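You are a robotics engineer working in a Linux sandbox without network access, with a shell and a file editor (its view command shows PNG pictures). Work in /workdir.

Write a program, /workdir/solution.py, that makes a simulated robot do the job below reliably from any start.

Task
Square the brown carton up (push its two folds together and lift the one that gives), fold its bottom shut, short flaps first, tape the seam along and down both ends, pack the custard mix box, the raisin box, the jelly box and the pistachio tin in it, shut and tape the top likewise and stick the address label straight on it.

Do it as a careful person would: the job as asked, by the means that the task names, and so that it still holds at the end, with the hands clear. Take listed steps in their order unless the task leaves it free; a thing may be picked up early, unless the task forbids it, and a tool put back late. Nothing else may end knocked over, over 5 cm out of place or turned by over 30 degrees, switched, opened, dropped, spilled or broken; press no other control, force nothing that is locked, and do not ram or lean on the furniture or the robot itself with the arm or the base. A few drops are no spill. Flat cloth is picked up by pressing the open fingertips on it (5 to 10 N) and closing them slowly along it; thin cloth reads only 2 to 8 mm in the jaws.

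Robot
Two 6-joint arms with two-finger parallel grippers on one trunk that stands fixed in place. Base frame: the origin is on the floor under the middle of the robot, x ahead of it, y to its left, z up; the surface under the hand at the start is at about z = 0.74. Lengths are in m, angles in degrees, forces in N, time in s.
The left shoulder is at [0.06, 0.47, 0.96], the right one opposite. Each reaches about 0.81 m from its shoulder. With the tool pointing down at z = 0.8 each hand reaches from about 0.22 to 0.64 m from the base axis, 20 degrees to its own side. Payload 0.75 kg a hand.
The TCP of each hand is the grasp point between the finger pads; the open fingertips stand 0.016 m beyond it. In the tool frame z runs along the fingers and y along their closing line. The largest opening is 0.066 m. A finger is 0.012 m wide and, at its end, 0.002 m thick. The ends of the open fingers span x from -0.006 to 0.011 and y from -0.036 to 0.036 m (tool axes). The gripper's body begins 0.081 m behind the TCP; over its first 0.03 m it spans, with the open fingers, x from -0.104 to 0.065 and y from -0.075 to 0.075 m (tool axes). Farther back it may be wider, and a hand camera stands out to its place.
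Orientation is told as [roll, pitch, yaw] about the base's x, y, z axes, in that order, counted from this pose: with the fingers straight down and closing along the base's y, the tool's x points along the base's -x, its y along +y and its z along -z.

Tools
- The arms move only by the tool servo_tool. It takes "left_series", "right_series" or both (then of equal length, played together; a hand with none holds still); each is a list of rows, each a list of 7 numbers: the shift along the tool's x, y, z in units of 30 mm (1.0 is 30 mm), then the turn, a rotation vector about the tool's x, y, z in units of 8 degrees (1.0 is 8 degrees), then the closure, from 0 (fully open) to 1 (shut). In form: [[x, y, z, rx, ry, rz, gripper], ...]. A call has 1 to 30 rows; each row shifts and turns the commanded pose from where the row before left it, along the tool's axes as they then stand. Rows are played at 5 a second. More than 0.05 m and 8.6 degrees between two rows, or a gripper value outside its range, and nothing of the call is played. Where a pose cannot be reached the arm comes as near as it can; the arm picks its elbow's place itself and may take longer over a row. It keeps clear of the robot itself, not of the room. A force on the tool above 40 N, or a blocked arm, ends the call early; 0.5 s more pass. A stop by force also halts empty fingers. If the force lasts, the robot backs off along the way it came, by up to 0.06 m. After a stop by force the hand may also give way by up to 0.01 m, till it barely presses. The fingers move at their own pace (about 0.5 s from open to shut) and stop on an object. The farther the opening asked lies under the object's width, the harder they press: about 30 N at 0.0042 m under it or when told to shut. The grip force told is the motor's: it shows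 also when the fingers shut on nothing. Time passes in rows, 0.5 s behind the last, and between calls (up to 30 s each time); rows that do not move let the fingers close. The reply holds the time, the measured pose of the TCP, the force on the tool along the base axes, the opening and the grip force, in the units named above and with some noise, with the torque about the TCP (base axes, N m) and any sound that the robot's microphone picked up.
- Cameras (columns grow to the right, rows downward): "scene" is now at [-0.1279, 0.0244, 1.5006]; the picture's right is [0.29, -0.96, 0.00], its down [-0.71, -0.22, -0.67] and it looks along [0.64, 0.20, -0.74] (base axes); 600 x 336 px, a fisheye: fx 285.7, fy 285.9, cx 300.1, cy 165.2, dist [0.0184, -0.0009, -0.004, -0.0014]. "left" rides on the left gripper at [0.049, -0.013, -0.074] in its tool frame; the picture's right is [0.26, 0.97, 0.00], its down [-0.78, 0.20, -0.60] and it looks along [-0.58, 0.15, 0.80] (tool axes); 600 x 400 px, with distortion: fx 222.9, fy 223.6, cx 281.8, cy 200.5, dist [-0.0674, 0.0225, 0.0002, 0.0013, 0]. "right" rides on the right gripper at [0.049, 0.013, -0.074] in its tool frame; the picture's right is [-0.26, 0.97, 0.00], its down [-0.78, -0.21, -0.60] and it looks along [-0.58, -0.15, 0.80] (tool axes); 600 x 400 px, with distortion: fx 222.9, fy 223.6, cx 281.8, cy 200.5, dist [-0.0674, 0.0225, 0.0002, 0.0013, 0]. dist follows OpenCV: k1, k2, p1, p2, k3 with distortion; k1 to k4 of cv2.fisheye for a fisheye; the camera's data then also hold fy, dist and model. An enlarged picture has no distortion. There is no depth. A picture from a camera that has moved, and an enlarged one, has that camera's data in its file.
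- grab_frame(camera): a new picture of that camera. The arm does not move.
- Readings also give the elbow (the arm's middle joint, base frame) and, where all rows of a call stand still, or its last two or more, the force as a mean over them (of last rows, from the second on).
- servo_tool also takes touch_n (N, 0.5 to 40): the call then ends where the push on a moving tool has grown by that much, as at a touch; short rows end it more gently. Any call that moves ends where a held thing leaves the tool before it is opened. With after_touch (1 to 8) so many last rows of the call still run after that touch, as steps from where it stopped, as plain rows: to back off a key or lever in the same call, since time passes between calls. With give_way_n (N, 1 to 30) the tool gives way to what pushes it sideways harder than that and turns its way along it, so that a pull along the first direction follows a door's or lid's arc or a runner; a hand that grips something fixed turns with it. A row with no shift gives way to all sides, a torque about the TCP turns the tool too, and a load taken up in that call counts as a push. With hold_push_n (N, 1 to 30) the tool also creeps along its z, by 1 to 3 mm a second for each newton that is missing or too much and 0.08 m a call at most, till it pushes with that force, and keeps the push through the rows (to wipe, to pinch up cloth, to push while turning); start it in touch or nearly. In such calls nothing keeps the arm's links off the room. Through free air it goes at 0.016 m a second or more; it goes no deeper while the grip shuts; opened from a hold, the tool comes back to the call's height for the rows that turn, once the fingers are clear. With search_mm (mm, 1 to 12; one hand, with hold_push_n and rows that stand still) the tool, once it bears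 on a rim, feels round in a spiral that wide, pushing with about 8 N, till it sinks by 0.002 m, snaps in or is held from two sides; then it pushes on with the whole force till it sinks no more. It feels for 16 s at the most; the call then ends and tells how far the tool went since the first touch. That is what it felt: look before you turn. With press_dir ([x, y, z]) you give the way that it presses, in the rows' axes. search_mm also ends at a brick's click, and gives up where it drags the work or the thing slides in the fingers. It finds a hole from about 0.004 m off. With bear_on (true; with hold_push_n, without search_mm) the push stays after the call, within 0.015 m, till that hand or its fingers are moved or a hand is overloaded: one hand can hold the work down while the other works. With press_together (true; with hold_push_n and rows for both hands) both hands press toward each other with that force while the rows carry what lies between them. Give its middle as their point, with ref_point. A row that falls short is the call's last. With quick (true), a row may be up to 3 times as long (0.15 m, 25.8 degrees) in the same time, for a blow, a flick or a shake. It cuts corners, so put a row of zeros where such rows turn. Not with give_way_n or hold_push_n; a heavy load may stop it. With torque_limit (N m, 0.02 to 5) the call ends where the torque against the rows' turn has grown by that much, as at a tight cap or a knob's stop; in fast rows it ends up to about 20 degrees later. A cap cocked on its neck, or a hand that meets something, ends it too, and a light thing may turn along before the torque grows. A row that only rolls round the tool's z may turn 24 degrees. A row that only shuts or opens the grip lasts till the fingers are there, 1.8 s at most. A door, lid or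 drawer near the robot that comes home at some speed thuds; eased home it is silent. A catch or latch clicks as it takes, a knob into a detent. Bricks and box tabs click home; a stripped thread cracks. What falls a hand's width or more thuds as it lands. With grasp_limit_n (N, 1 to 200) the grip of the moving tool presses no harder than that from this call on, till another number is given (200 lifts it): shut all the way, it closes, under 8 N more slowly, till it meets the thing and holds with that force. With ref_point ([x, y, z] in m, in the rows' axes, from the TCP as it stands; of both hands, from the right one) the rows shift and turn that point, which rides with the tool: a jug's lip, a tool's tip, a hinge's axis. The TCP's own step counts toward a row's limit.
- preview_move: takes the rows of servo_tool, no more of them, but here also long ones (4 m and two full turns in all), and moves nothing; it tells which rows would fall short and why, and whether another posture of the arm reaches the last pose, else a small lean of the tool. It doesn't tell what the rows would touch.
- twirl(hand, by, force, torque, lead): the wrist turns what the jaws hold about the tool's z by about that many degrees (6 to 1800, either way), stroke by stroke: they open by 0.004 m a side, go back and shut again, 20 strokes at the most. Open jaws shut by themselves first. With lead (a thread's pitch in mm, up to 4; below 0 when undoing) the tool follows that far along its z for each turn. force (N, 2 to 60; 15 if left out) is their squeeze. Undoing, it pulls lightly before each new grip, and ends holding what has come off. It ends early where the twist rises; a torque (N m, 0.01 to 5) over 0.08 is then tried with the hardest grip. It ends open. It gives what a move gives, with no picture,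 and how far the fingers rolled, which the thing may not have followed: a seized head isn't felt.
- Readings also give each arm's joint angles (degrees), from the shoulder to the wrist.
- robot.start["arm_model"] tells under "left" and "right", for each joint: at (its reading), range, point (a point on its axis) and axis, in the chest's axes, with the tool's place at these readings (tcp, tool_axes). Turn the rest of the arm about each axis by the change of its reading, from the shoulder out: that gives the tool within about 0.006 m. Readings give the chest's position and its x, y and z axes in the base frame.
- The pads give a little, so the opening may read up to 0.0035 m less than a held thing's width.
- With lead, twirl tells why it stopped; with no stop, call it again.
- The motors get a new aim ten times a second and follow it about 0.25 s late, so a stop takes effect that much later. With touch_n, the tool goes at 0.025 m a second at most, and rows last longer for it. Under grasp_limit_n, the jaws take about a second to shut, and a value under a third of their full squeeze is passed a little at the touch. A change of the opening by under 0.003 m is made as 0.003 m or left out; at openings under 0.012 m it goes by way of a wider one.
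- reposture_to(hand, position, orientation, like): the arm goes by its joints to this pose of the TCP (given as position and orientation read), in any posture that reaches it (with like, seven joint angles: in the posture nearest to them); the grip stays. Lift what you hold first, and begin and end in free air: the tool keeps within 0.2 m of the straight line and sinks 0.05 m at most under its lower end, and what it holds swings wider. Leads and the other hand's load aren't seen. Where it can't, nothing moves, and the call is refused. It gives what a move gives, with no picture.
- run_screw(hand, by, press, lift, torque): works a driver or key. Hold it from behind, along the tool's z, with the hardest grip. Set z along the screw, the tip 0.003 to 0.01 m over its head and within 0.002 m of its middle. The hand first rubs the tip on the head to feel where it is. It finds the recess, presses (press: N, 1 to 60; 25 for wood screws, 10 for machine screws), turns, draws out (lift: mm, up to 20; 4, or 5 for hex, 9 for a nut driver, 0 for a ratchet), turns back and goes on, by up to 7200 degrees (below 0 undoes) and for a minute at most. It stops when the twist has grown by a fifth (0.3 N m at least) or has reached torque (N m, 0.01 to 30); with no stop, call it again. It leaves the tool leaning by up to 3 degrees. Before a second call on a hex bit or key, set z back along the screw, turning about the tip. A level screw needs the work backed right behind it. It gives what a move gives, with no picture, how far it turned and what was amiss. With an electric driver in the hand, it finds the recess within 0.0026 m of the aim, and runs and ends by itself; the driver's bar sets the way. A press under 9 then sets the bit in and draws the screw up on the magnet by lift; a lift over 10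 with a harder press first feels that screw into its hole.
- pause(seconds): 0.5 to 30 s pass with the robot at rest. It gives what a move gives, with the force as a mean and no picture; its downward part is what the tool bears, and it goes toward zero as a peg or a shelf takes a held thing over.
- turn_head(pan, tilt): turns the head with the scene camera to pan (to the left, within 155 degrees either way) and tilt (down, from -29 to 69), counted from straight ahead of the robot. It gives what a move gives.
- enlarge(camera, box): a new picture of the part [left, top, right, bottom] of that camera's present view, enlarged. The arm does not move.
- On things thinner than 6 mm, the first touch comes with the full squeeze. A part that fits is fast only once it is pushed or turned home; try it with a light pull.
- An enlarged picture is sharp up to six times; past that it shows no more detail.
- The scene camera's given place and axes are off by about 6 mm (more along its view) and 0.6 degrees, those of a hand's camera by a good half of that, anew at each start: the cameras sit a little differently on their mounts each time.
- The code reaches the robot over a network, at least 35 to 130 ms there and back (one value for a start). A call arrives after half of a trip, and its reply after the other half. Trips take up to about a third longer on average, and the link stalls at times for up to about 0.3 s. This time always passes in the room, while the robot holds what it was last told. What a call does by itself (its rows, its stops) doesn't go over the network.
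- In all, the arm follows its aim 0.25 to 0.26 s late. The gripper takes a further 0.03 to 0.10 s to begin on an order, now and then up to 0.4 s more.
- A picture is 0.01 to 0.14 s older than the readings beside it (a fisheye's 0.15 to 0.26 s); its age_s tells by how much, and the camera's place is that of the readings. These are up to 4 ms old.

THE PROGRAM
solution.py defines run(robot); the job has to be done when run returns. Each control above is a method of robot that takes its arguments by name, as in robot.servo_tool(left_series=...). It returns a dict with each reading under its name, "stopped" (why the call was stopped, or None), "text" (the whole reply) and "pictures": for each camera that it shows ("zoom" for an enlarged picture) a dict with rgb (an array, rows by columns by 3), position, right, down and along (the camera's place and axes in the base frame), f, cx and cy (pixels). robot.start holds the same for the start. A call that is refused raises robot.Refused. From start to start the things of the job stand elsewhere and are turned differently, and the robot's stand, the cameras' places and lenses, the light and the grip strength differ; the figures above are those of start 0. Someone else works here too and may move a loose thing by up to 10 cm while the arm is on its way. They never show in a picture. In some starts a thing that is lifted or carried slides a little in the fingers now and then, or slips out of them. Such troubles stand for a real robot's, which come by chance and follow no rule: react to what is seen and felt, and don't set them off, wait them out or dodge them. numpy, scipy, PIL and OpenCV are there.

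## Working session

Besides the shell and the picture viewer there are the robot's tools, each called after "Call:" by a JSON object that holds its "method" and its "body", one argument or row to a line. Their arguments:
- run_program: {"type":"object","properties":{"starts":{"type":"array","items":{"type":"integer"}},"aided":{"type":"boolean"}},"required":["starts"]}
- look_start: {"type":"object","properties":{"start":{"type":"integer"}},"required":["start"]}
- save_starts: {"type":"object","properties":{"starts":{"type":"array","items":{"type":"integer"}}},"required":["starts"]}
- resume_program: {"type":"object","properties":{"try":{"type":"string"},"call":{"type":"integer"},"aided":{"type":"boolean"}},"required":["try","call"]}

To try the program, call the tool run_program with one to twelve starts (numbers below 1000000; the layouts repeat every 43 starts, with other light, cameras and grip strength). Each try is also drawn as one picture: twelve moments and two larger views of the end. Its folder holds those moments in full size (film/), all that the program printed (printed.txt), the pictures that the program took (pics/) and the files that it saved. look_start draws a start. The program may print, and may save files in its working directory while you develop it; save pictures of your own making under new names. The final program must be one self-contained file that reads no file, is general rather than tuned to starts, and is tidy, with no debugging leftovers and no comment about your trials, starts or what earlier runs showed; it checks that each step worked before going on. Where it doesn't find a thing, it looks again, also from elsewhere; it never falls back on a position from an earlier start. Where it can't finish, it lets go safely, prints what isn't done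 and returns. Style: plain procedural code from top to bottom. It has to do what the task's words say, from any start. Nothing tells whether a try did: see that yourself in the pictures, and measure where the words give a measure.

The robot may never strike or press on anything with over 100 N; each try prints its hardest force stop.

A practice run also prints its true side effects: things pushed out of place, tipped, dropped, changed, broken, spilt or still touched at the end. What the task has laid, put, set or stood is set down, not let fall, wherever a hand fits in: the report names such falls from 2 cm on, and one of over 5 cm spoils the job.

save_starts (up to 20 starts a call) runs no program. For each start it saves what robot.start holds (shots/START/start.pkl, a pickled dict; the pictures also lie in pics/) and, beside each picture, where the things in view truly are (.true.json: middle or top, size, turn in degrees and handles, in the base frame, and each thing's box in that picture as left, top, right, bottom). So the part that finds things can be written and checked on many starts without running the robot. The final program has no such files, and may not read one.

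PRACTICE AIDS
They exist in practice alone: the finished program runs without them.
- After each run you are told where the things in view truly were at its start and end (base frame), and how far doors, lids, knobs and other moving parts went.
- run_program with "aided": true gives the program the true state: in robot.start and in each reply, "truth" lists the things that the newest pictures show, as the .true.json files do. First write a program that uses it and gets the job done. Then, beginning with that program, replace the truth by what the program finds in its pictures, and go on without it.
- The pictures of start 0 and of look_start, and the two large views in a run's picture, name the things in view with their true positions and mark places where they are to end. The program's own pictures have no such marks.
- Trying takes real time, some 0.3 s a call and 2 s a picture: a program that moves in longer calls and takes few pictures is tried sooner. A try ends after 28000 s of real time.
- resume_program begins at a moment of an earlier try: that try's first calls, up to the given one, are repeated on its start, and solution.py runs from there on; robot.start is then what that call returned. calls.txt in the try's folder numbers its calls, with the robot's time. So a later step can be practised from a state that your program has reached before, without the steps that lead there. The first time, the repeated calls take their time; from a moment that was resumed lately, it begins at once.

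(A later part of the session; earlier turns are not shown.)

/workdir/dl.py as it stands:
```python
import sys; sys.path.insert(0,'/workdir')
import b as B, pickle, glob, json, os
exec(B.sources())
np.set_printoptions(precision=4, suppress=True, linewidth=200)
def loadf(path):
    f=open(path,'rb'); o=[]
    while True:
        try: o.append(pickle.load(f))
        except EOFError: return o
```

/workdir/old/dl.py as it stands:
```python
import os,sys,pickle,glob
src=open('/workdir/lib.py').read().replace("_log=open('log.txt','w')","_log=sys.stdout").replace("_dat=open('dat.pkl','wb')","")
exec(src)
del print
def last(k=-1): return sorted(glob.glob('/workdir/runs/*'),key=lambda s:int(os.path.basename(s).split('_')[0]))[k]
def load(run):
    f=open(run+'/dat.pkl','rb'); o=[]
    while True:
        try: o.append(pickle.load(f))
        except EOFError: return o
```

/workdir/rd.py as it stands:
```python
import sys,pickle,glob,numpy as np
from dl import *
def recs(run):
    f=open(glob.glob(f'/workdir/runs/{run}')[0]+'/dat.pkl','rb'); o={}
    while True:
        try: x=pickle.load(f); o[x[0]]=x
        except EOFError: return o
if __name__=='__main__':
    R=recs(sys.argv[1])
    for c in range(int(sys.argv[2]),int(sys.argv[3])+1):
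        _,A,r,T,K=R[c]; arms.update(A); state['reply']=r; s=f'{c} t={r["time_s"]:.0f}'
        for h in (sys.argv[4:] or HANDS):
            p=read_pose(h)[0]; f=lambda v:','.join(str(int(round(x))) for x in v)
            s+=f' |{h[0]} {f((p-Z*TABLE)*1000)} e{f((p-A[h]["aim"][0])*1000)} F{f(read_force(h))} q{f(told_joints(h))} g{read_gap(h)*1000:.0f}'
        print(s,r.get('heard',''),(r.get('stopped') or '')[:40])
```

```bash
cd /workdir && awk '/== 11/,0' runs/095_start21/log.txt | cut -c1-150 | head -12;  python3 rd.py 095_start21 640 656 | sed -E 's/ q[-0-9,]+//g' | cut -c1-150; awk '/== 2/,0' runs/095_start43/log.txt | cut -c1-150 | grep -E 'gap|near|TROUBLE|seen|pinch|97 l| l=9' | head -24; grep true= runs/095_start43/log.txt | tail -14 | cut -c1-120
```

```text
== 11 stick the label on [627] t=1180.2
[629] seen 54 scene 376,-216 [124.5   1.9] 0.77 114
[634] seen 55 scene 372,-266 [127.   24.3  28.6] 0.77 67
slip [-0.0024 -0.0012 -2.4363]
TROUBLE [655] stick the label on: the left hand cannot reach [ 0.371 -0.266  0.863] commands:212<play:225<move:271<stick_label:1790<label_carton:1908
[669] seen 56 scene 349,-151 [105.3  -0.6] 0.76 132
[671] seen 57 scene 320,-186 [-56.3] 0.64 52
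TROUBLE [671] stick the label on: the label sits askew check_label:1807<label_carton:1909<attempt:1939
[684] seen 58 scene 349,-151 [105.3  -0.6] 0.76 131
[686] seen 59 scene 320,-186 [-56.3] 0.64 52
TROUBLE [686] stick the label on: the label sits askew check_label:1807<label_carton:1909<attempt:1939
[699] seen 60 scene 349,-151 [105.3  -0.6] 0.76 132
640 t=1208 |l 327,-196,126 e3,1,2 F1,0,2 g43 |r 371,-263,124 e0,1,4 F4,2,1 g0  
641 t=1210 |l 327,-195,115 e3,2,5 F-3,7,16 g43 |r 372,-264,124 e0,1,4 F3,1,0 g0  
642 t=1211 |l 327,-195,123 e3,2,1 F-1,2,-2 g43 |r 371,-263,124 e0,1,4 F2,0,1 g0  
643 t=1212 |l 338,-214,126 e1,2,2 F-2,1,1 g43 |r 371,-264,124 e0,1,4 F3,2,0 g0  
644 t=1213 |l 340,-215,116 e3,1,6 F-1,4,13 g43 |r 371,-264,124 e0,1,4 F3,1,0 g0  
645 t=1214 |l 339,-215,117 e2,1,-5 F1,-3,-2 g43 |r 371,-263,124 e0,1,4 F2,1,1 g0  
646 t=1215 |l 349,-232,126 e0,2,2 F-2,6,2 g43 |r 371,-263,124 e0,1,4 F2,0,0 g0  
647 t=1217 |l 350,-234,118 e0,0,8 F-1,2,16 g43 |r 371,-264,124 e0,1,4 F2,1,0 g0  
648 t=1218 |l 350,-234,118 e1,0,8 F-1,2,15 g43 |r 371,-264,124 e-1,1,3 F3,0,-1 g13  
649 t=1220 |l 350,-234,118 e1,0,8 F0,1,16 g43 |r 386,-290,130 e-2,-1,-3 F-4,0,1 g13  
650 t=1222 |l 350,-234,118 e1,0,8 F-1,1,16 g43 |r 409,-323,169 e-3,-1,-4 F0,1,-3 g13  
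651 t=1228 |l 350,-234,118 e1,0,8 F0,1,15 g43 |r 299,-642,258 e-1,-2,-2 F4,-2,2 g13  
652 t=1229 |l 351,-233,121 e1,1,-1 F-1,2,-2 g43 |r 299,-642,258 e-1,-2,-2 F4,-2,1 g13  
653 t=1230 |l 359,-255,134 e-2,-3,10 F0,2,6 g43 |r 299,-642,258 e-1,-2,-2 F3,-3,1 g13  
654 t=1231 |l 361,-257,131 e-1,-4,21 F-5,8,23 g43 |r 299,-643,258 e-1,-3,-2 F3,-2,0 g13  
655 t=1232 |l 359,-254,134 e-2,-2,12 F0,-3,0 g43 |r 298,-643,258 e0,0,0 F3,-2,0 g13  
656 t=1233 |l 360,-253,134 e-2,-1,12 F0,-2,0 g43 |r 298,-643,258 e0,0,0 F3,-1,0 g23  
[105] seen 10 scene 343,-222 [91.9  2.3 -2.  -2.6 -7.2 -3.3] 0.87 238
[111] pinch 0.003 |r 324,-217,159 e-1,3,-2 F-1,-2,2
[118] seen 11 scene 420,-214 [47.3  0.8  1.   2.9 -7.3  2.6] 0.36 73
[120] seen 12 scene 378,-211 [121.9  -1.   -2.7  -1.9  -1.6  -1.4] 0.84 245
[122] seen 13 scene 378,-211 [121.9  -1.   -2.7  -1.9  -1.5  -1.3] 0.83 241
[134] 97 l=96 r=71 f=-1 b=-1 w=87.4 c=383,-206,916 -56 |l 317,-180,173 e-5,-4,0 F-1,3,4 |r 411,-205,200 e2,-2,-1 F-4,-4,2
[135] 97 l=97 r=93 f=-1 b=-1 w=87.4 c=384,-205,916 -56 |r 410,-200,175 e3,-1,1 F2,1,5
  gap 7.5 1.88
  gap 2.0 1.99
  gap 2.0 1.94
  gap 2.0 2.01
  gap -5.0 0.5
[145] l=95 r=79 f=-1 b=-1 w=87.4 c=384,-205,916 -55 |l 272,-100,231 e-2,-1,-2 F1,-5,-2 |r 402,-185,174 e2,4,-1 F-3,-2,3
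[150] pinch 0.0024 |l 281,-198,224 e3,0,-3 F-2,5,1
[151] near 36 l=96 r=77 f=24 b=-1 w=87.3 c=386,-204,918 -56 |l 299,-186,223 e-3,-3,5 F-2,2,6
[152] near 56 l=96 r=84 f=43 b=-1 w=87.4 c=386,-212,919 -63 |l 315,-178,216 e3,-1,9 F2,0,2
TROUBLE [152] shut and tape the bottom: a short flap is in the way of the long one fold_long_flaps:1176<shut_and_tape:1862<attempt:1939
[165] seen 14 scene 386,-209 [113.1  -2.9  -0.9  15.2  -2.8  19.3] 0.79 224
[167] seen 15 scene 386,-209 [113.1  -2.9  55.   54.5  -2.6  19.6] 0.89 244
[169] seen 16 scene 386,-209 [113.7  -3.4  80.   80.   84.7  84.2] 0.71 164
[171] seen 17 scene 386,-209 [113.1  -2.8  55.   54.5  -2.7  19.7] 0.89 244
[177] pinch 0.0024 |l 329,500,257 e-1,0,-3 F0,1,-1 |r 460,-179,197 e0,-1,-3 F7,4,1
[184] seen 18 scene 376,-207 [122.1  -2.6  55.   54.5  -3.   20.1] 0.88 246
[186] seen 19 scene 376,-206 [122.1  -2.6  55.   54.5  -2.7  20. ] 0.88 247
[259] -0.124 0  -121,0,-1 g22.2 true=-121,-4,-12 dR=0,0,4 c=378,-208
[260] -0.122 0  -120,0,-2 g22.2 true=-120,-5,-14 dR=0,0,4 c=378,-208
[261] -0.118 0.016 rip -108,2,21 g22.2 true=-112,-5,11 dR=-1,-1,4 c=378,-208
[262] -0.1 0.026  -93,1,28 g21.9 true=-95,-2,23 dR=0,0,2 c=378,-208
[263] -0.096 0.024  -86,-2,26 g21.6 true=-85,-6,24 dR=1,0,1 c=378,-208
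[264] -0.096 0.015 rip -85,-4,15 g21.6 true=-82,-15,14 dR=-5,-1,0 c=378,-208
[265] -0.062 0.015 rip -56,-5,15 g21.6 true=-52,-12,14 dR=-3,0,0 c=378,-208
[266] -0.03 0.015 rip -26,3,15 g21.6 true=-20,1,15 dR=1,0,-1 c=378,-208
[271] 0.01 0.015 rip, rip 7,0,16 g21.6 true=13,-6,14 dR=-1,0,-1 c=378,-208
[272] 0.045 0.015 rip, rip 41,0,15 g21.6 true=38,-4,15 dR=0,0,2 c=378,-208
[273] 0.08 0.015 rip 75,-1,10 g22.5 true=61,-3,14 dR=1,0,6 c=378,-208
[274] 0.092 0.015 rip 95,-3,7 g22.5 true=82,-6,15 dR=1,0,6 c=378,-208
[275] 0.106 0.012 rip 110,2,3 g22.5 true=99,-1,15 dR=1,0,6 c=378,-208
[276] 0.122 0  131,2,-17 g21.6 true=136,-5,-21 dR=0,-2,-1 c=378,-208
```

```bash
cd /workdir && wc -l s/*.py && cat s/10_base.py
```

```text
  415 s/10_base.py
  253 s/20_vision.py
  158 s/25_survey.py
  454 s/30_carton.py
  241 s/40_tape.py
  170 s/50_pack.py
  104 s/60_label.py
  175 s/70_job.py
 1970 total
import cv2
import numpy as np
from scipy import ndimage, optimize
from scipy.spatial.transform import Rotation

X, Y, Z = np.eye(3)
HANDS = ('left', 'right')
SIDE = {'left': 1, 'right': -1}
TABLE = 0.74

state = {}
arms = {}


# ---------------------------------------------------------------- geometry

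def vec(*values):
    return np.array(values, float)


def unit(v):
    return v / np.linalg.norm(v)


def sin(degrees):
    return np.sin(np.radians(degrees))


def cos(degrees):
    return np.cos(np.radians(degrees))


def rot(axis, degrees):
    return Rotation.from_rotvec(unit(axis) * np.radians(degrees)).as_matrix()


def rotvec(matrix):
    return np.degrees(Rotation.from_matrix(matrix).as_rotvec())


def heading(v):
    return np.degrees(np.arctan2(v[1], v[0]))


def wrap(degrees, period=360):
    return (degrees + period / 2) % period - period / 2


def tool_axes(z, x):
    """Tool axes with the fingers along z and the camera's side towards x."""
    z = unit(z)
    x = unit(x - z * (z @ x))
    return np.column_stack([x, np.cross(z, x), z])


# ---------------------------------------------------------------- arm model
# A pose is (place of the fingertips, tool axes).

DOWN = np.diag([-1.0, 1.0, -1.0])
UPPER_ARM, FOREARM, HAND, TIP = 0.3059, 0.3, 0.2157, 0.016
JOINT_LOW = vec(-172, -102, 5, -172, -103, -172)
JOINT_HIGH = vec(172, 68, 175, 172, 124, 172)
JOINT_LAG = vec(0.1, 0.66, 0.37, 0.2, 0.22, 0.15)
JOINT_STIFFNESS = vec(68, 240, 220, 55, 70, 10)
OUTLINE = np.array([(x, side * y, z) for side in (-1, 1) for x, y, z in (
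    (0, 0.036, 0), (0.066, 0.025, -0.086), (0.066, 0.025, -0.116), (0, 0.08, -0.097), (0, 0.08, -0.141),
    (-0.106, 0.025, -0.097), (-0.106, 0.025, -0.166), (0.03, 0.03, -0.25), (-0.03, 0.03, -0.25))])


def shoulder(hand):
    return vec(0.06, 0.47 * SIDE[hand], 0.96)


def joint_signs(hand):
    return vec(-SIDE[hand], 1, 1, -SIDE[hand], 1, -SIDE[hand])


def chain(hand, joints):
    """Pose, joint axes and points on those axes at these joint angles."""
    q = joints * joint_signs(hand)
    waist = rot(Z, q[0])
    elbow = shoulder(hand) + waist @ rot(Y, q[1] + 11.31) @ Z * UPPER_ARM
    forearm = waist @ rot(Y, q[1] + q[2] - 90)
    wrist = elbow + forearm @ X * FOREARM
    bent = forearm @ rot(X, q[3]) @ rot(Y, q[4])
    axes = np.array([Z, waist @ Y, waist @ Y, forearm @ X, bent @ Y, bent @ X])
    points = np.array([shoulder(hand), shoulder(hand), elbow, wrist, wrist, wrist])
    pose = (wrist + bent @ X * HAND, bent @ rot(X, q[5]) @ rot(Y, -90) @ DOWN)
    return pose, axes * joint_signs(hand)[:, None], points


def flip(joints):
    """The same pose with the wrist bent the other way."""
    return joints * vec(1, 1, 1, 1, -1, 1) + vec(0, 0, 0, 180, 0, 180)


def solve(hand, pose, near=None):
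    """Joint angles for a pose: nearest to `near`, else with the wrist bent down."""
    wrist = pose[0] - HAND * pose[1][:, 2] - shoulder(hand)
    out, far = np.hypot(wrist[0], wrist[1]), np.linalg.norm(wrist)
    if far > UPPER_ARM + FOREARM - 0.004:
        return None
    lean = np.arctan2(out, wrist[2]) - np.arccos(
        (UPPER_ARM ** 2 + far ** 2 - FOREARM ** 2) / (2 * UPPER_ARM * far))
    pitch = np.degrees(np.arctan2(UPPER_ARM * np.cos(lean) - wrist[2], out - UPPER_ARM * np.sin(lean)))
    lift = np.degrees(lean) - 11.31
    rest = (rot(Z, heading(wrist)) @ rot(Y, pitch)).T @ pose[1] @ DOWN @ rot(Y, 90)
    roll, bend, twist = Rotation.from_matrix(rest).as_euler('XYX', degrees=True)
    q = vec(heading(wrist), lift, pitch + 90 - lift, roll, bend, twist) * joint_signs(hand)
    if near is None:
        return q
    return min((near + wrap(c - near) for c in (q, flip(q))), key=lambda c: np.abs(c - near).sum())


def allowed(joints):
    return joints is not None and (joints > JOINT_LOW).all() and (joints < JOINT_HIGH).all()


def in_reach(hand, point, axes):
    """The pose, with the hand leaning towards its shoulder as far as it takes to reach the point."""
    back = shoulder(hand) - point
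    for lean in range(46):
        leant = rot(np.cross(back, axes[:, 2]), lean) @ axes
        if np.linalg.norm(back + leant[:, 2] * HAND) < 0.582:
            break
    return point, leant


# ---------------------------------------------------------------- moving

def note(reply):
    state.update(reply=reply, heard=state['heard'] + reply.get('heard', ''))
    return reply


def told_joints(hand):
    return np.delete(state['reply'][hand + '_joint angles'], 2)


def told_pose(hand):
    axes = Rotation.from_euler('xyz', state['reply'][hand + '_orientation'], degrees=True).as_matrix() @ DOWN
    return vec(*state['reply'][hand + '_position']) + axes[:, 2] * TIP, axes


def corrected(hand, pose, joints, offset):
    """Where a pose that rides on the hand truly is, when the joints stand off their readings by `offset`."""
    (told, told_axes), (true, true_axes) = chain(hand, joints)[0], chain(hand, joints + offset)[0]
    turn = true_axes @ told_axes.T
    return true + turn @ (pose[0] - told), turn @ pose[1]


def read_joints(hand):
    return told_joints(hand) + arms[hand]['offset']


def read_pose(hand):
    return corrected(hand, told_pose(hand), told_joints(hand), arms[hand]['offset'])


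def read_gap(hand):
    return state['reply'][hand + '_finger_gap']


def read_force(hand):
    return vec(*state['reply'][hand + '_force'])


def aim_at_reading(hand):
    arms[hand].update(aim=read_pose(hand), joints=read_joints(hand), way=np.zeros(6), push=np.zeros(3))


def rest_at_reading(hand):
    """After a stop, the robot counts its rows from the measured pose."""
    aim_at_reading(hand)
    arms[hand]['sent'] = told_pose(hand)


def wake_up(robot):
    state.update(robot=robot, heard='', heap=(np.zeros(3), 0, 0), guesses=[], gun_home=None, label=None, tried_folds=False,
                 dropped=set(), on_side=set(), stacks={-1: 0, 1: 0},
                 mounts={camera: np.zeros(6) for camera in HANDS + ('scene',)})
    note(robot.start)
    for hand in HANDS:
        arms[hand] = {'grip': 0.0, 'sag': vec(0, -0.3, 0.05, 0, -0.14, 0), 'push': np.zeros(3),
                      'point': np.zeros(3), 'load': np.zeros((1, 3)), 'offset': np.zeros(6), 'holds': None}
        rest_at_reading(hand)


def step_count(a, b, speed, turn):
    steps = max(np.linalg.norm(b[0] - a[0]) / speed, np.linalg.norm(rotvec(a[1].T @ b[1])) / turn)
    return max(1, int(np.ceil(steps - 1e-6)))


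def between(a, b, share):
    turn = Rotation.from_rotvec(np.radians(rotvec(a[1].T @ b[1])) * share).as_matrix()
    return a[0] + (b[0] - a[0]) * share, a[1] @ turn


def row_between(a, b, grip):
    shift = (b[0] - b[1][:, 2] * TIP) - (a[0] - a[1][:, 2] * TIP)
    return [float(v) for v in (*(a[1].T @ shift / 0.03), *(rotvec(a[1].T @ b[1]) / 8), grip)]


def commands(hand, path, push):
    """Poses that lead the soft, sticking joints along the path while the tip pushes."""
    arm = arms[hand]
    joints, way, poses = arm['joints'], arm['way'].copy(), []
    mark = read_joints(hand) if not arm['push'].any() and not push.any() else joints
    for count, pose in enumerate(path, 1):
        joints = solve(hand, pose, joints)
        if not allowed(joints):
            raise RuntimeError(f'the {hand} hand cannot reach {np.round(pose[0], 3)}')
        moving = np.abs(joints - mark) > 0.15
        way, mark = np.where(moving, np.sign(joints - mark), way), np.where(moving, joints, mark)
        _, axes, points = chain(hand, joints)
        force = arm['push'] + (push - arm['push']) * count / len(path)
        give = np.degrees(np.cross(axes, pose[0] + pose[1] @ arm['point'] - points) @ force / JOINT_STIFFNESS)
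        poses.append(chain(hand, joints - arm['offset'] + way * JOINT_LAG + arm['sag'] + give)[0])
    return poses, joints, way


def play(paths, free=True, push=None, **options):
    """Plays one pose a row, and tells whether it got through untouched. In free air the lag is learned as sag."""
    push = {hand: (push or {}).get(hand, np.zeros(3)) for hand in paths}
    plans = {hand: commands(hand, paths[hand], push[hand]) for hand in paths}
    sent = {hand: [arms[hand]['sent']] for hand in paths}
    for stage in zip(*(plans[hand][0] for hand in paths)):
        steps = max(step_count(sent[hand][-1], goal, 0.046, 8.4) for hand, goal in zip(paths, stage))
        for hand, goal in zip(paths, stage):
            sent[hand] += [between(sent[hand][-1], goal, k / steps) for k in range(1, steps + 1)]
    for first in range(0, len(sent[hand]) - 1, 30):
        poses = {hand: sent[hand][first:first + 31] for hand in paths}
        series = {hand + '_series': [row_between(a, b, arms[hand]['grip']) for a, b in zip(part, part[1:])]
                  for hand, part in poses.items()}
        stopped = note(state['robot'].servo_tool(**series, **options))['stopped']
        for hand, part in poses.items():
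            arms[hand]['sent'] = part[-1]
            if stopped:
                rest_at_reading(hand)
            if stopped and "on the row's line" in stopped:
                way = unit(part[-1][0] - part[0][0])
                arms[hand]['sent'] = (part[0][0] + way * (way @ (told_pose(hand)[0] - part[0][0])), part[-1][1])
                return False
        if stopped:
            raise RuntimeError(f'a move was {stopped}')
    for hand in paths:
        arm = arms[hand]
        arm.update(aim=paths[hand][-1], joints=plans[hand][1], way=plans[hand][2], push=push[hand])
        lag = arm['joints'] - read_joints(hand)
        if free and not push[hand].any() and np.abs(lag).max() < 6:
            arm['sag'] = arm['sag'] + 0.8 * np.clip(lag, -2.5, 2.5)
    return True


def as_lists(left, right):
    goals = {hand: goal for hand, goal in zip(HANDS, (left, right)) if goal is not None}
    goals = {hand: goal if isinstance(goal, list) else [goal] for hand, goal in goals.items()}
    longest = max(len(goal) for goal in goals.values())
    return {hand: goal + goal[-1:] * (longest - len(goal)) for hand, goal in goals.items()}


def move(left=None, right=None, speed=0.03, turn=7, wait=1, **options):
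    """Straight lines through the given poses; speed and turn are per row."""
    goals = as_lists(left, right)
    paths = {hand: [arms[hand]['aim']] for hand in goals}
    for stage in zip(*goals.values()):
        steps = max(step_count(paths[hand][-1], goal, speed, turn) for hand, goal in zip(goals, stage))
        for hand, goal in zip(goals, stage):
            start = paths[hand][-1]
            paths[hand] += [between(start, goal, k / steps) for k in range(1, steps + 1)]
    return play({hand: path[1:] + path[-1:] * wait for hand, path in paths.items()}, **options)


def approach(hand, pose):
    """Goes there gently, and tells whether it got through untouched. Joints that turn round feel like a touch at first."""
    start = arms[hand]['aim']
    move(**{hand: between(start, pose, min(0.5, 0.01 / np.linalg.norm(pose[0] - start[0])))}, speed=0.006, wait=0)
    return move(**{hand: pose}, speed=0.006, touch_n=9)


def clears(hand, joints):
    """Whether the hand and its load pass over the things on the table."""
    place, axes = chain(hand, joints)[0]
    points = place + np.vstack([OUTLINE, arms[hand]['load']]) @ axes.T
    middle, radius, top = state['heap']
    near = np.linalg.norm((points - middle)[:, :2], axis=1) < radius
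    return (points[:, 2] > TABLE + np.where(near, max(top + 0.025, 0.11), 0.11)).all()


def swing(left=None, right=None, turn=7, wait=1, flipped=(), **options):
    """Even joint motion to the given poses: up, over the things on the table and down."""
    goals = {hand: goal for hand, goal in zip(HANDS, (left, right)) if goal is not None}
    ends, paths = {}, {}
    for hand, goal in goals.items():
        end = solve(hand, goal)
        ends[hand] = wrap(flip(end)) if hand in flipped and end is not None else end
        if not allowed(ends[hand]):
            raise RuntimeError(f'the {hand} hand cannot reach {np.round(goal[0], 3)}')
    steps = max(max(step_count(arms[hand]['aim'], goal, 0.03, turn),
                    int(np.abs(ends[hand] - arms[hand]['joints']).max() / turn) + 1) for hand, goal in goals.items())
    lift = vec(0, -1.5, 0, 0, 0, 0)
    for hand in goals:
        line = np.linspace(arms[hand]['joints'], ends[hand], steps + 1)
        need = np.array([next((k for k in range(30) if clears(hand, q + lift * k) or not allowed(q + lift * (k + 1))), 30)
                         for q in line])
        need = (need[None] - np.abs(np.arange(steps + 1)[None] - np.arange(steps + 1)[:, None])).max(1)
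        route = [line[0] + lift * k for k in range(2, need[0], 2)] + list(line + need[:, None] * lift)
        paths[hand] = [chain(hand, q)[0] for q in route + [line[-1] + lift * k for k in range(need[-1] - 1, -1, -2)]]
        paths[hand].append(goals[hand])
    longest = max(len(path) for path in paths.values()) + wait - 1
    play({hand: path + path[-1:] * (longest - len(path)) for hand, path in paths.items()}, **options)
    for hand in goals:
        if np.abs(read_joints(hand) - ends[hand]).max() > 45:
            reposture(hand, ends[hand])


def reposture(hand, joints):
    told = joints - arms[hand]['offset']
    place, axes = chain(hand, told)[0]
    note(state['robot'].reposture_to(
        hand=hand, position=(place - axes[:, 2] * TIP).tolist(), like=np.insert(told, 2, 0).tolist(),
        orientation=Rotation.from_matrix(axes @ DOWN).as_euler('xyz', degrees=True).tolist()))
    arms[hand].update(aim=chain(hand, joints)[0], sent=(place, axes), joints=joints, way=np.zeros(6))


def shifted(hand, shift):
    return arms[hand]['aim'][0] + shift, arms[hand]['aim'][1]


def settle(*hands):
    """Takes out what is left of the lag, in free air."""
    for _ in range(2):
        late = [h for h in hands if np.linalg.norm(read_pose(h)[0] - arms[h]['aim'][0]) > 0.002]
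        if late:
            move(**{hand: arms[hand]['aim'] for hand in late})


def jaws(left=None, right=None, **options):
    """Sets the closure, 0 open to 1 shut, and leaves the arms as they are."""
    series = {}
    for hand, closure in zip(HANDS, (left, right)):
        if closure is not None:
            arms[hand]['grip'] = float(closure)
            series[hand + '_series'] = [[0.0] * 6 + [float(closure)]]
    if note(state['robot'].servo_tool(**series, **options))['stopped']:
        for name in series:
            rest_at_reading(name.split('_')[0])


def release(hand, closure=0):
    jaws(**{hand: closure})
    arms[hand].update(holds=None, point=np.zeros(3), load=np.zeros((1, 3)))


def pause(seconds):
    note(state['robot'].pause(seconds=seconds))


# ---------------------------------------------------------------- cameras

def turn_head(pan, tilt):
    note(state['robot'].turn_head(pan=float(pan), tilt=float(tilt)))


def placed(picture, mount, offset=None):
    """The picture with its camera where it truly is; a mount is a shift and a turn in the camera's own axes."""
    pose = picture['told']
    if picture['camera'] in HANDS:
        pose = corrected(picture['camera'], pose, picture['joints'], offset)
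    frame = pose[1] @ picture['frame']
    axes = frame @ Rotation.from_rotvec(np.radians(mount[3:])).as_matrix() @ frame.T @ pose[1]
    return dict(picture, position=pose[0] + frame @ mount[:3], right=axes[:, 0], down=axes[:, 1], along=axes[:, 2])


def received(picture, camera, whole=None):
    axes = np.column_stack([picture['right'], picture['down'], picture['along']])
    axes = Rotation.from_matrix(axes).as_matrix()
    picture = dict(picture, camera=camera, told=(vec(*picture['position']), axes),
                   frame=np.eye(3) if whole is None else axes.T @ whole['told'][1],
                   joints=told_joints(camera) if camera in HANDS else None)
    picture = placed(picture, state['mounts'][camera], arms[camera]['offset'] if camera in HANDS else None)
    return develop(picture, None if whole is None else whole['white'])


def grab(camera):
    return received(state['robot'].grab_frame(camera=camera)['pictures'][camera], camera)


def project(picture, points):
    offset = np.asarray(points) - picture['position']
    x, y, z = offset @ picture['right'], offset @ picture['down'], offset @ picture['along']
    k = picture.get('dist')
    if picture.get('model') == 'fisheye':
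        radius = np.hypot(x, y) + 1e-12
        angle = np.arctan2(radius, z)
        scale = angle * np.polyval([k[3], k[2], k[1], k[0], 1], angle ** 2) / radius
        a, b = x * scale, y * scale
    else:
        a, b = x / np.maximum(z, 1e-3), y / np.maximum(z, 1e-3)
        if picture.get('model') == 'radial':
            r2 = np.minimum(a * a + b * b, 6)
            scale = np.polyval([k[4], k[1], k[0], 1], r2)
            a, b = (a * scale + 2 * k[2] * a * b + k[3] * (r2 + 2 * a * a),
                    b * scale + k[2] * (r2 + 2 * b * b) + 2 * k[3] * a * b)
    return np.stack([picture['cx'] + picture['f'] * a, picture['cy'] + picture.get('fy', picture['f']) * b], -1)


def enlarge(picture, point, radius):
    """A sharper picture of what lies within that radius of a point."""
    height, width = picture['rgb'].shape[:2]
    half = np.clip(radius * picture['f'] / np.linalg.norm(point - picture['position']), 20, height / 2 - 1)
    u, v = np.clip(project(picture, point), half, (width - half, height - half))
    box = [int(u - half), int(v - half), int(u + half), int(v + half)]
    zoom = state['robot'].enlarge(camera=picture['camera'], box=box)['pictures']['zoom']
    return received(zoom, picture['camera'], picture)
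```

```bash
cd /workdir && cat s/60_label.py s/70_job.py
```

```text
# ---------------------------------------------------------------- the label
# Its place is the middle of its free end, and its heading points to the other end.

FEEDER, LABEL_PINCH = TABLE + 0.075, 0.017


def label_shape(place, height=FEEDER, slopes=(0, 0, 0)):
    """The label as three strips, each with its own slope."""
    end, along = frame_at(place, height)
    ends = np.cumsum([end] + [(along * cos(slope) - Z * sin(slope)) * 0.038 for slope in slopes], 0)
    return [('white', np.array([point + np.cross(Z, along) * v for point in pair for v in (-0.038, 0.038)]))
            for pair in zip(ends, ends[1:])]


def label_grip(hand, point, along, tilt, slip=np.zeros(3)):
    """The fingertips one over the other, pointing along the label; `slip` is their shift and turn in its plane."""
    frame = rot(np.cross(Z, along), tilt) @ rot(Z, heading(along))
    return point + frame @ vec(*slip[:2], 0), frame @ rot(Z, slip[2]) @ tool_axes(X, Y * SIDE[hand])


def label_skew(hand, place):
    """How far the hand turns from the label's length, so that its wrist bends to the side."""
    bearing = heading(frame_at(place)[0] - shoulder(hand))
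    return SIDE[hand] * np.clip(14 - SIDE[hand] * wrap(place[2] - bearing), 0, 30)


def take_label():
    """Pinches the end that juts out of the feeder and peels the label off."""
    def grip(hand, depth, up=0.0, tilt=22):
        end, along = frame_at(place, FEEDER)
        return label_grip(hand, end + along * depth + Z * up, along, tilt, vec(0, 0, label_skew(hand, place)))

    peel = ((0.016, 0.015, 18), (0.02, 0.03, 10), (0.028, 0.05, 8))
    place = find('label', label_shape, vec(0.53, 0.05, 0), reach=0.35)
    for _ in range(4):
        hand = 'left' if all(allowed(solve('left', grip('left', *stage))) for stage in ((0.02,), *peel)) else 'right'
        arms[hand]['grip'] = 0.0
        swing(**{hand: grip(hand, -0.05, 0.06)})
        move(**{hand: grip(hand, -0.012, 0.004)}, speed=0.015)
        settle(hand)
        if lies_at([close_up(grab('scene'), label_shape(place))], label_shape(place)):
            approach(hand, grip(hand, 0.015))
            settle(hand)
            jaws(**{hand: 1}, grasp_limit_n=200)
            move(**{hand: [grip(hand, *stage) for stage in peel]}, speed=0.006, free=False)
            move(**{hand: grip(hand, -0.12, 0.13, 8)}, speed=0.015)
            if not lies_at([close_up(grab('scene'), label_shape(place))], label_shape(place), 0.88):
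                arms[hand]['holds'], state['label'] = 'label', (hand, label_skew(hand, place))
                return
            jaws(**{hand: 0})
        move(**{hand: grip(hand, -0.08, 0.08)}, speed=0.02)
        park(hand)
        place = find('label', label_shape, place)
    raise RuntimeError('the label cannot be taken from its feeder')


def stick_label(box, hand, skew):
    """Lays the label along the near half of the top; the other hand pins it there and presses it on."""
    other, side = HANDS[hand == 'left'], SIDE[hand]
    along = box['along'] * -side
    middle, slip = box_point(box, 0, -0.032, SHUT), vec(0, 0, skew)

    def hold(height, tilt, up=0.0):
        point = middle + along * (0.06 - np.sqrt(0.096 ** 2 - height ** 2)) + Z * (height + up)
        return {hand: label_grip(hand, point, along, tilt, slip)}

    def over(u, up):
        return in_reach(other, middle + along * u + Z * up, leaning(along, 22 if other == 'right' else 42, box['along']))

    swing(**hold(0.045, 8, 0.06))
    move(**hold(0.045, 8, 0.008), speed=0.012)
    settle(hand)
    tips = read_pose(hand)[0]
    wanted = vec(*(tips - along * LABEL_PINCH)[:2], heading(along), 24, 29)
    found = sight('scene', lambda numbers: label_shape(numbers, tips[2] + 0.003, (8, *numbers[3:])), wanted,
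                  (0.004, 0.004, 6, 6, 6), 0.02, wanted[2] + np.arange(-24, 25, 6))
    if found is None:
        raise RuntimeError('the label is not seen in the hand')
    offset = rot(Z, -found[2]) @ (tips - frame_at(found)[0])
    slip = vec(offset[0] - LABEL_PINCH, offset[1], skew + wanted[2] - found[2])
    print('slip', slip)
    for height, tilt in ((0.045, 8), (0.03, 14), (0.018, 25), (0.009, 36)):
        move(**hold(height, tilt), speed=0.005, turn=3)
    arms[hand]['holds'], arms[other]['grip'] = 'stuck label', 0.35
    swing(**{other: over(0.045, 0.06)})
    for u in (0.045, 0.022, 0, -0.022, -0.047):
        move(**{other: over(u, 0.014)}, speed=0.01, free=False, wait=0)
        move(**{other: over(u, 0)}, speed=0.005, free=False, push={other: -Z * 8})
        if u == 0:
            release(hand, 0.8)
            move(**{hand: shifted(hand, Z * 0.012 - along * 0.03)}, speed=0.004, free=False)
            move(**{hand: shifted(hand, Z * 0.04 - along * 0.04)}, speed=0.015)
            park(hand)
        move(**{other: over(u, 0.012)}, speed=0.01, free=False, wait=0)
    move(**{other: over(0, 0.07)})
    park(other)


def check_label(box):
    end = box_point(box, 0.057, -0.032, SHUT)
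    wanted = vec(*end[:2], heading(-box['along']))
    found = find('label', lambda place: label_shape(place, end[2]), wanted, reach=0.04)
    if abs(wrap(found[2] - wanted[2], 180)) > 6:
        raise RuntimeError('the label sits askew')
# ---------------------------------------------------------------- the job

BENCH, TIPPING = vec(0.375, -0.21, 122), vec(0.295, -0.17, 94)
AJAR = (80, 80, 72, 72)


def bring_to(goal):
    """Finds the carton and, unless it stands there, takes it to the goal."""
    for _ in range(4):
        box = find_again()
        if not box['lying'] and (np.abs(wrap(box['place'] - goal)) < (0.018, 0.018, 6)).all():
            brief('stands ' + fl(box))
            return box
        expect(goal, box['rim'], box['flaps'])
        if box['open']:
            stand_up(box, goal)
        else:
            slide(box, goal)
        park(*HANDS)
    raise RuntimeError('the carton cannot be brought into place')


def find_tube(near):
    """Place of the carton and the angle by which it has risen."""
    spread, headings = (0.01, 0.01, 5, 10), near[2] + TURNS
    guess = max((match('scene', flat_shape, vec(*near[:3], angle), spread, 0.15, headings) for angle in range(2, 100, 18)),
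                key=lambda found: found[1])[0]
    return find('carton', flat_shape, guess, spread, least=0.55)


def open_carton():
    place = find_tube(state['places']['carton']) if state['tried_folds'] else vec(0, 0, 0, 0)
    if place[3] < 8:
        place = lay_ready()
    state['places']['carton'], state['tried_folds'] = place[:3], True
    middle, along = frame_at(place)
    if len(place) == 3 or place[3] < 78:
        square_up(place)
        park(*HANDS)
        middle = middle - along * fold_travel(place)
    rim = middle + along * 0.075 - np.cross(along, Z) * WALL / 2
    if abs(find_carton((vec(*rim[:2], heading(along)), BOTTOM_UP, (0, 0, 0, 0), True))['shear']) > 14:
        raise RuntimeError('the carton has not stayed square')
    brief('lying ' + fl('bottom'))


def shut_and_tape():
    box = bring_to(BENCH)
    if box['open']:
        fold_short_flaps(box)
        expect(box['place'], box['rim'], (55, 55, 0, 0))
        expect(box['place'], box['rim'], AJAR)
        fold_long_flaps(box)
    take_over_seam(box)
    park('right')
    box = find_carton((box['place'], box['rim'], (), False))
    expect(box['place'], box['rim'], AJAR)
    take_gun()
    tape_right_end(box)
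    hold_corner(box)
    tape_left_end(box)
    put_gun_back()
    back_off('left', 0.05)
    release('left')
    park(*HANDS)
    if not is_taped(find_carton((box['place'], box['rim'], (), False))):
        raise RuntimeError('the tape leaves part of the seam bare')
    brief('sealed ' + fl(state['box']))


def turn_over():
    if not find_again()['lying']:
        box = bring_to(off_edge(TIPPING))
        rim = box['centre'] + np.cross(box['along'], Z) * 0.105
        expect(vec(*rim[:2], box['place'][2]), UPRIGHT, lying=True)
        tip_over(box)
        park(*HANDS)
        if not find_again()['lying']:
            raise RuntimeError('the carton has not tipped over')
    brief('tipped ' + fl('top'))


def make_ready_for_packing():
    box = bring_to(BENCH)
    spread_flaps(box)
    park(*HANDS)
    if find_carton((box['place'], UPRIGHT, (-5, 0, -20, -27), False))['flaps'][2:].max() > -8:
        raise RuntimeError('the long flaps do not stay open')


def fetch_label():
    bring_to(BENCH)
    take_label()


def label_carton():
    hand, skew = state['label']
    if arms[hand]['holds']:
        stick_label(find_again(), hand, skew)
    check_label(find_again())
    print(lab())


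def let_go(hand):
    """Sets down what the hand holds, but for the label, or notes where it was lost, and draws the hand back."""
    aim_at_reading(hand)
    holds, (x, y, z) = arms[hand]['holds'], arms[hand]['aim'][0]
    if holds == 'label':
        move(**{hand: shifted(hand, Z * 0.05)}, speed=0.01)
    elif holds == 'tape gun' and read_gap(hand) > 0.012:
        move(right=shifted(hand, Z * max(0.01, GUN_WAY[2] + 0.05 - z)), speed=0.015)
        put_gun_back()
    elif holds in GOODS:
        move(**{hand: in_reach(hand, vec(x, y, max(z + 0.01, TABLE + (0.24 if y < -0.08 else 0.1))), arms[hand]['aim'][1])}, speed=0.015)
        if read_gap(hand) > 0.012:
            hand_over(hand, holds)
        else:
            release(hand)
            state['goods'][holds] = vec(x, y, 0, TABLE)
            state['dropped'].add(holds)
    else:
        release(hand, min(arms[hand]['grip'], 0.65))
        back_off(hand, 0.03)
        move(**{hand: shifted(hand, Z * 0.02)})


def attempt(name, step, *details):
    """Does a step, and tells whether it got through without trouble."""
    try:
        step(*details)
        return True
    except (RuntimeError, state['robot'].Refused) as trouble:
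        print(f'TROUBLE [{CALL[0]}] {name}: {trouble}', where())
        return False


def put_down_here(hand):
    """Lowers what the hand still holds till it meets something, and lets go of it."""
    aim_at_reading(hand)
    approach(hand, (vec(*arms[hand]['aim'][0][:2], TABLE + 0.015), arms[hand]['aim'][1]))
    place, holds = read_pose(hand)[0], arms[hand]['holds']
    release(hand)
    if holds in GOODS:
        state['goods'][holds] = vec(*place[:2], 0, TABLE)
        state['dropped'].add(holds)
    move(**{hand: shifted(hand, Z * 0.06)}, speed=0.015)


def recover():
    """Frees both hands and moves them aside; tells whether that worked."""
    for hand in HANDS[::-1]:
        if not any(attempt(f'draw the {hand} hand back', let_go, hand) for _ in range(3)) and arms[hand]['holds']:
            attempt(f'empty the {hand} hand', put_down_here, hand)
    if any(arms[hand]['holds'] not in (None, 'label') for hand in HANDS):
        return False
    if any(attempt('move the arms aside', park, *HANDS) for _ in range(2)):
        for hand in HANDS:
            attempt(f'steady the {hand} arm', reposture, hand, arms[hand]['joints'])
    return True


def achieve(name, step, *details):
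    """Does a step, and begins it anew where it goes wrong."""
    for _ in range(4):
        if attempt(name, step, *details):
            return True
        if not recover():
            break
    return False


STEPS = [('find the things', survey), ('square the carton up', open_carton), ('shut and tape the bottom', shut_and_tape),
         ('turn the carton over', turn_over), ('stand the carton open', make_ready_for_packing),
         *[('pack the ' + name, pack, name) for name in GOODS], ('shut and tape the top', shut_and_tape),
         ('take the label', fetch_label), ('stick the label on', label_carton)]
```

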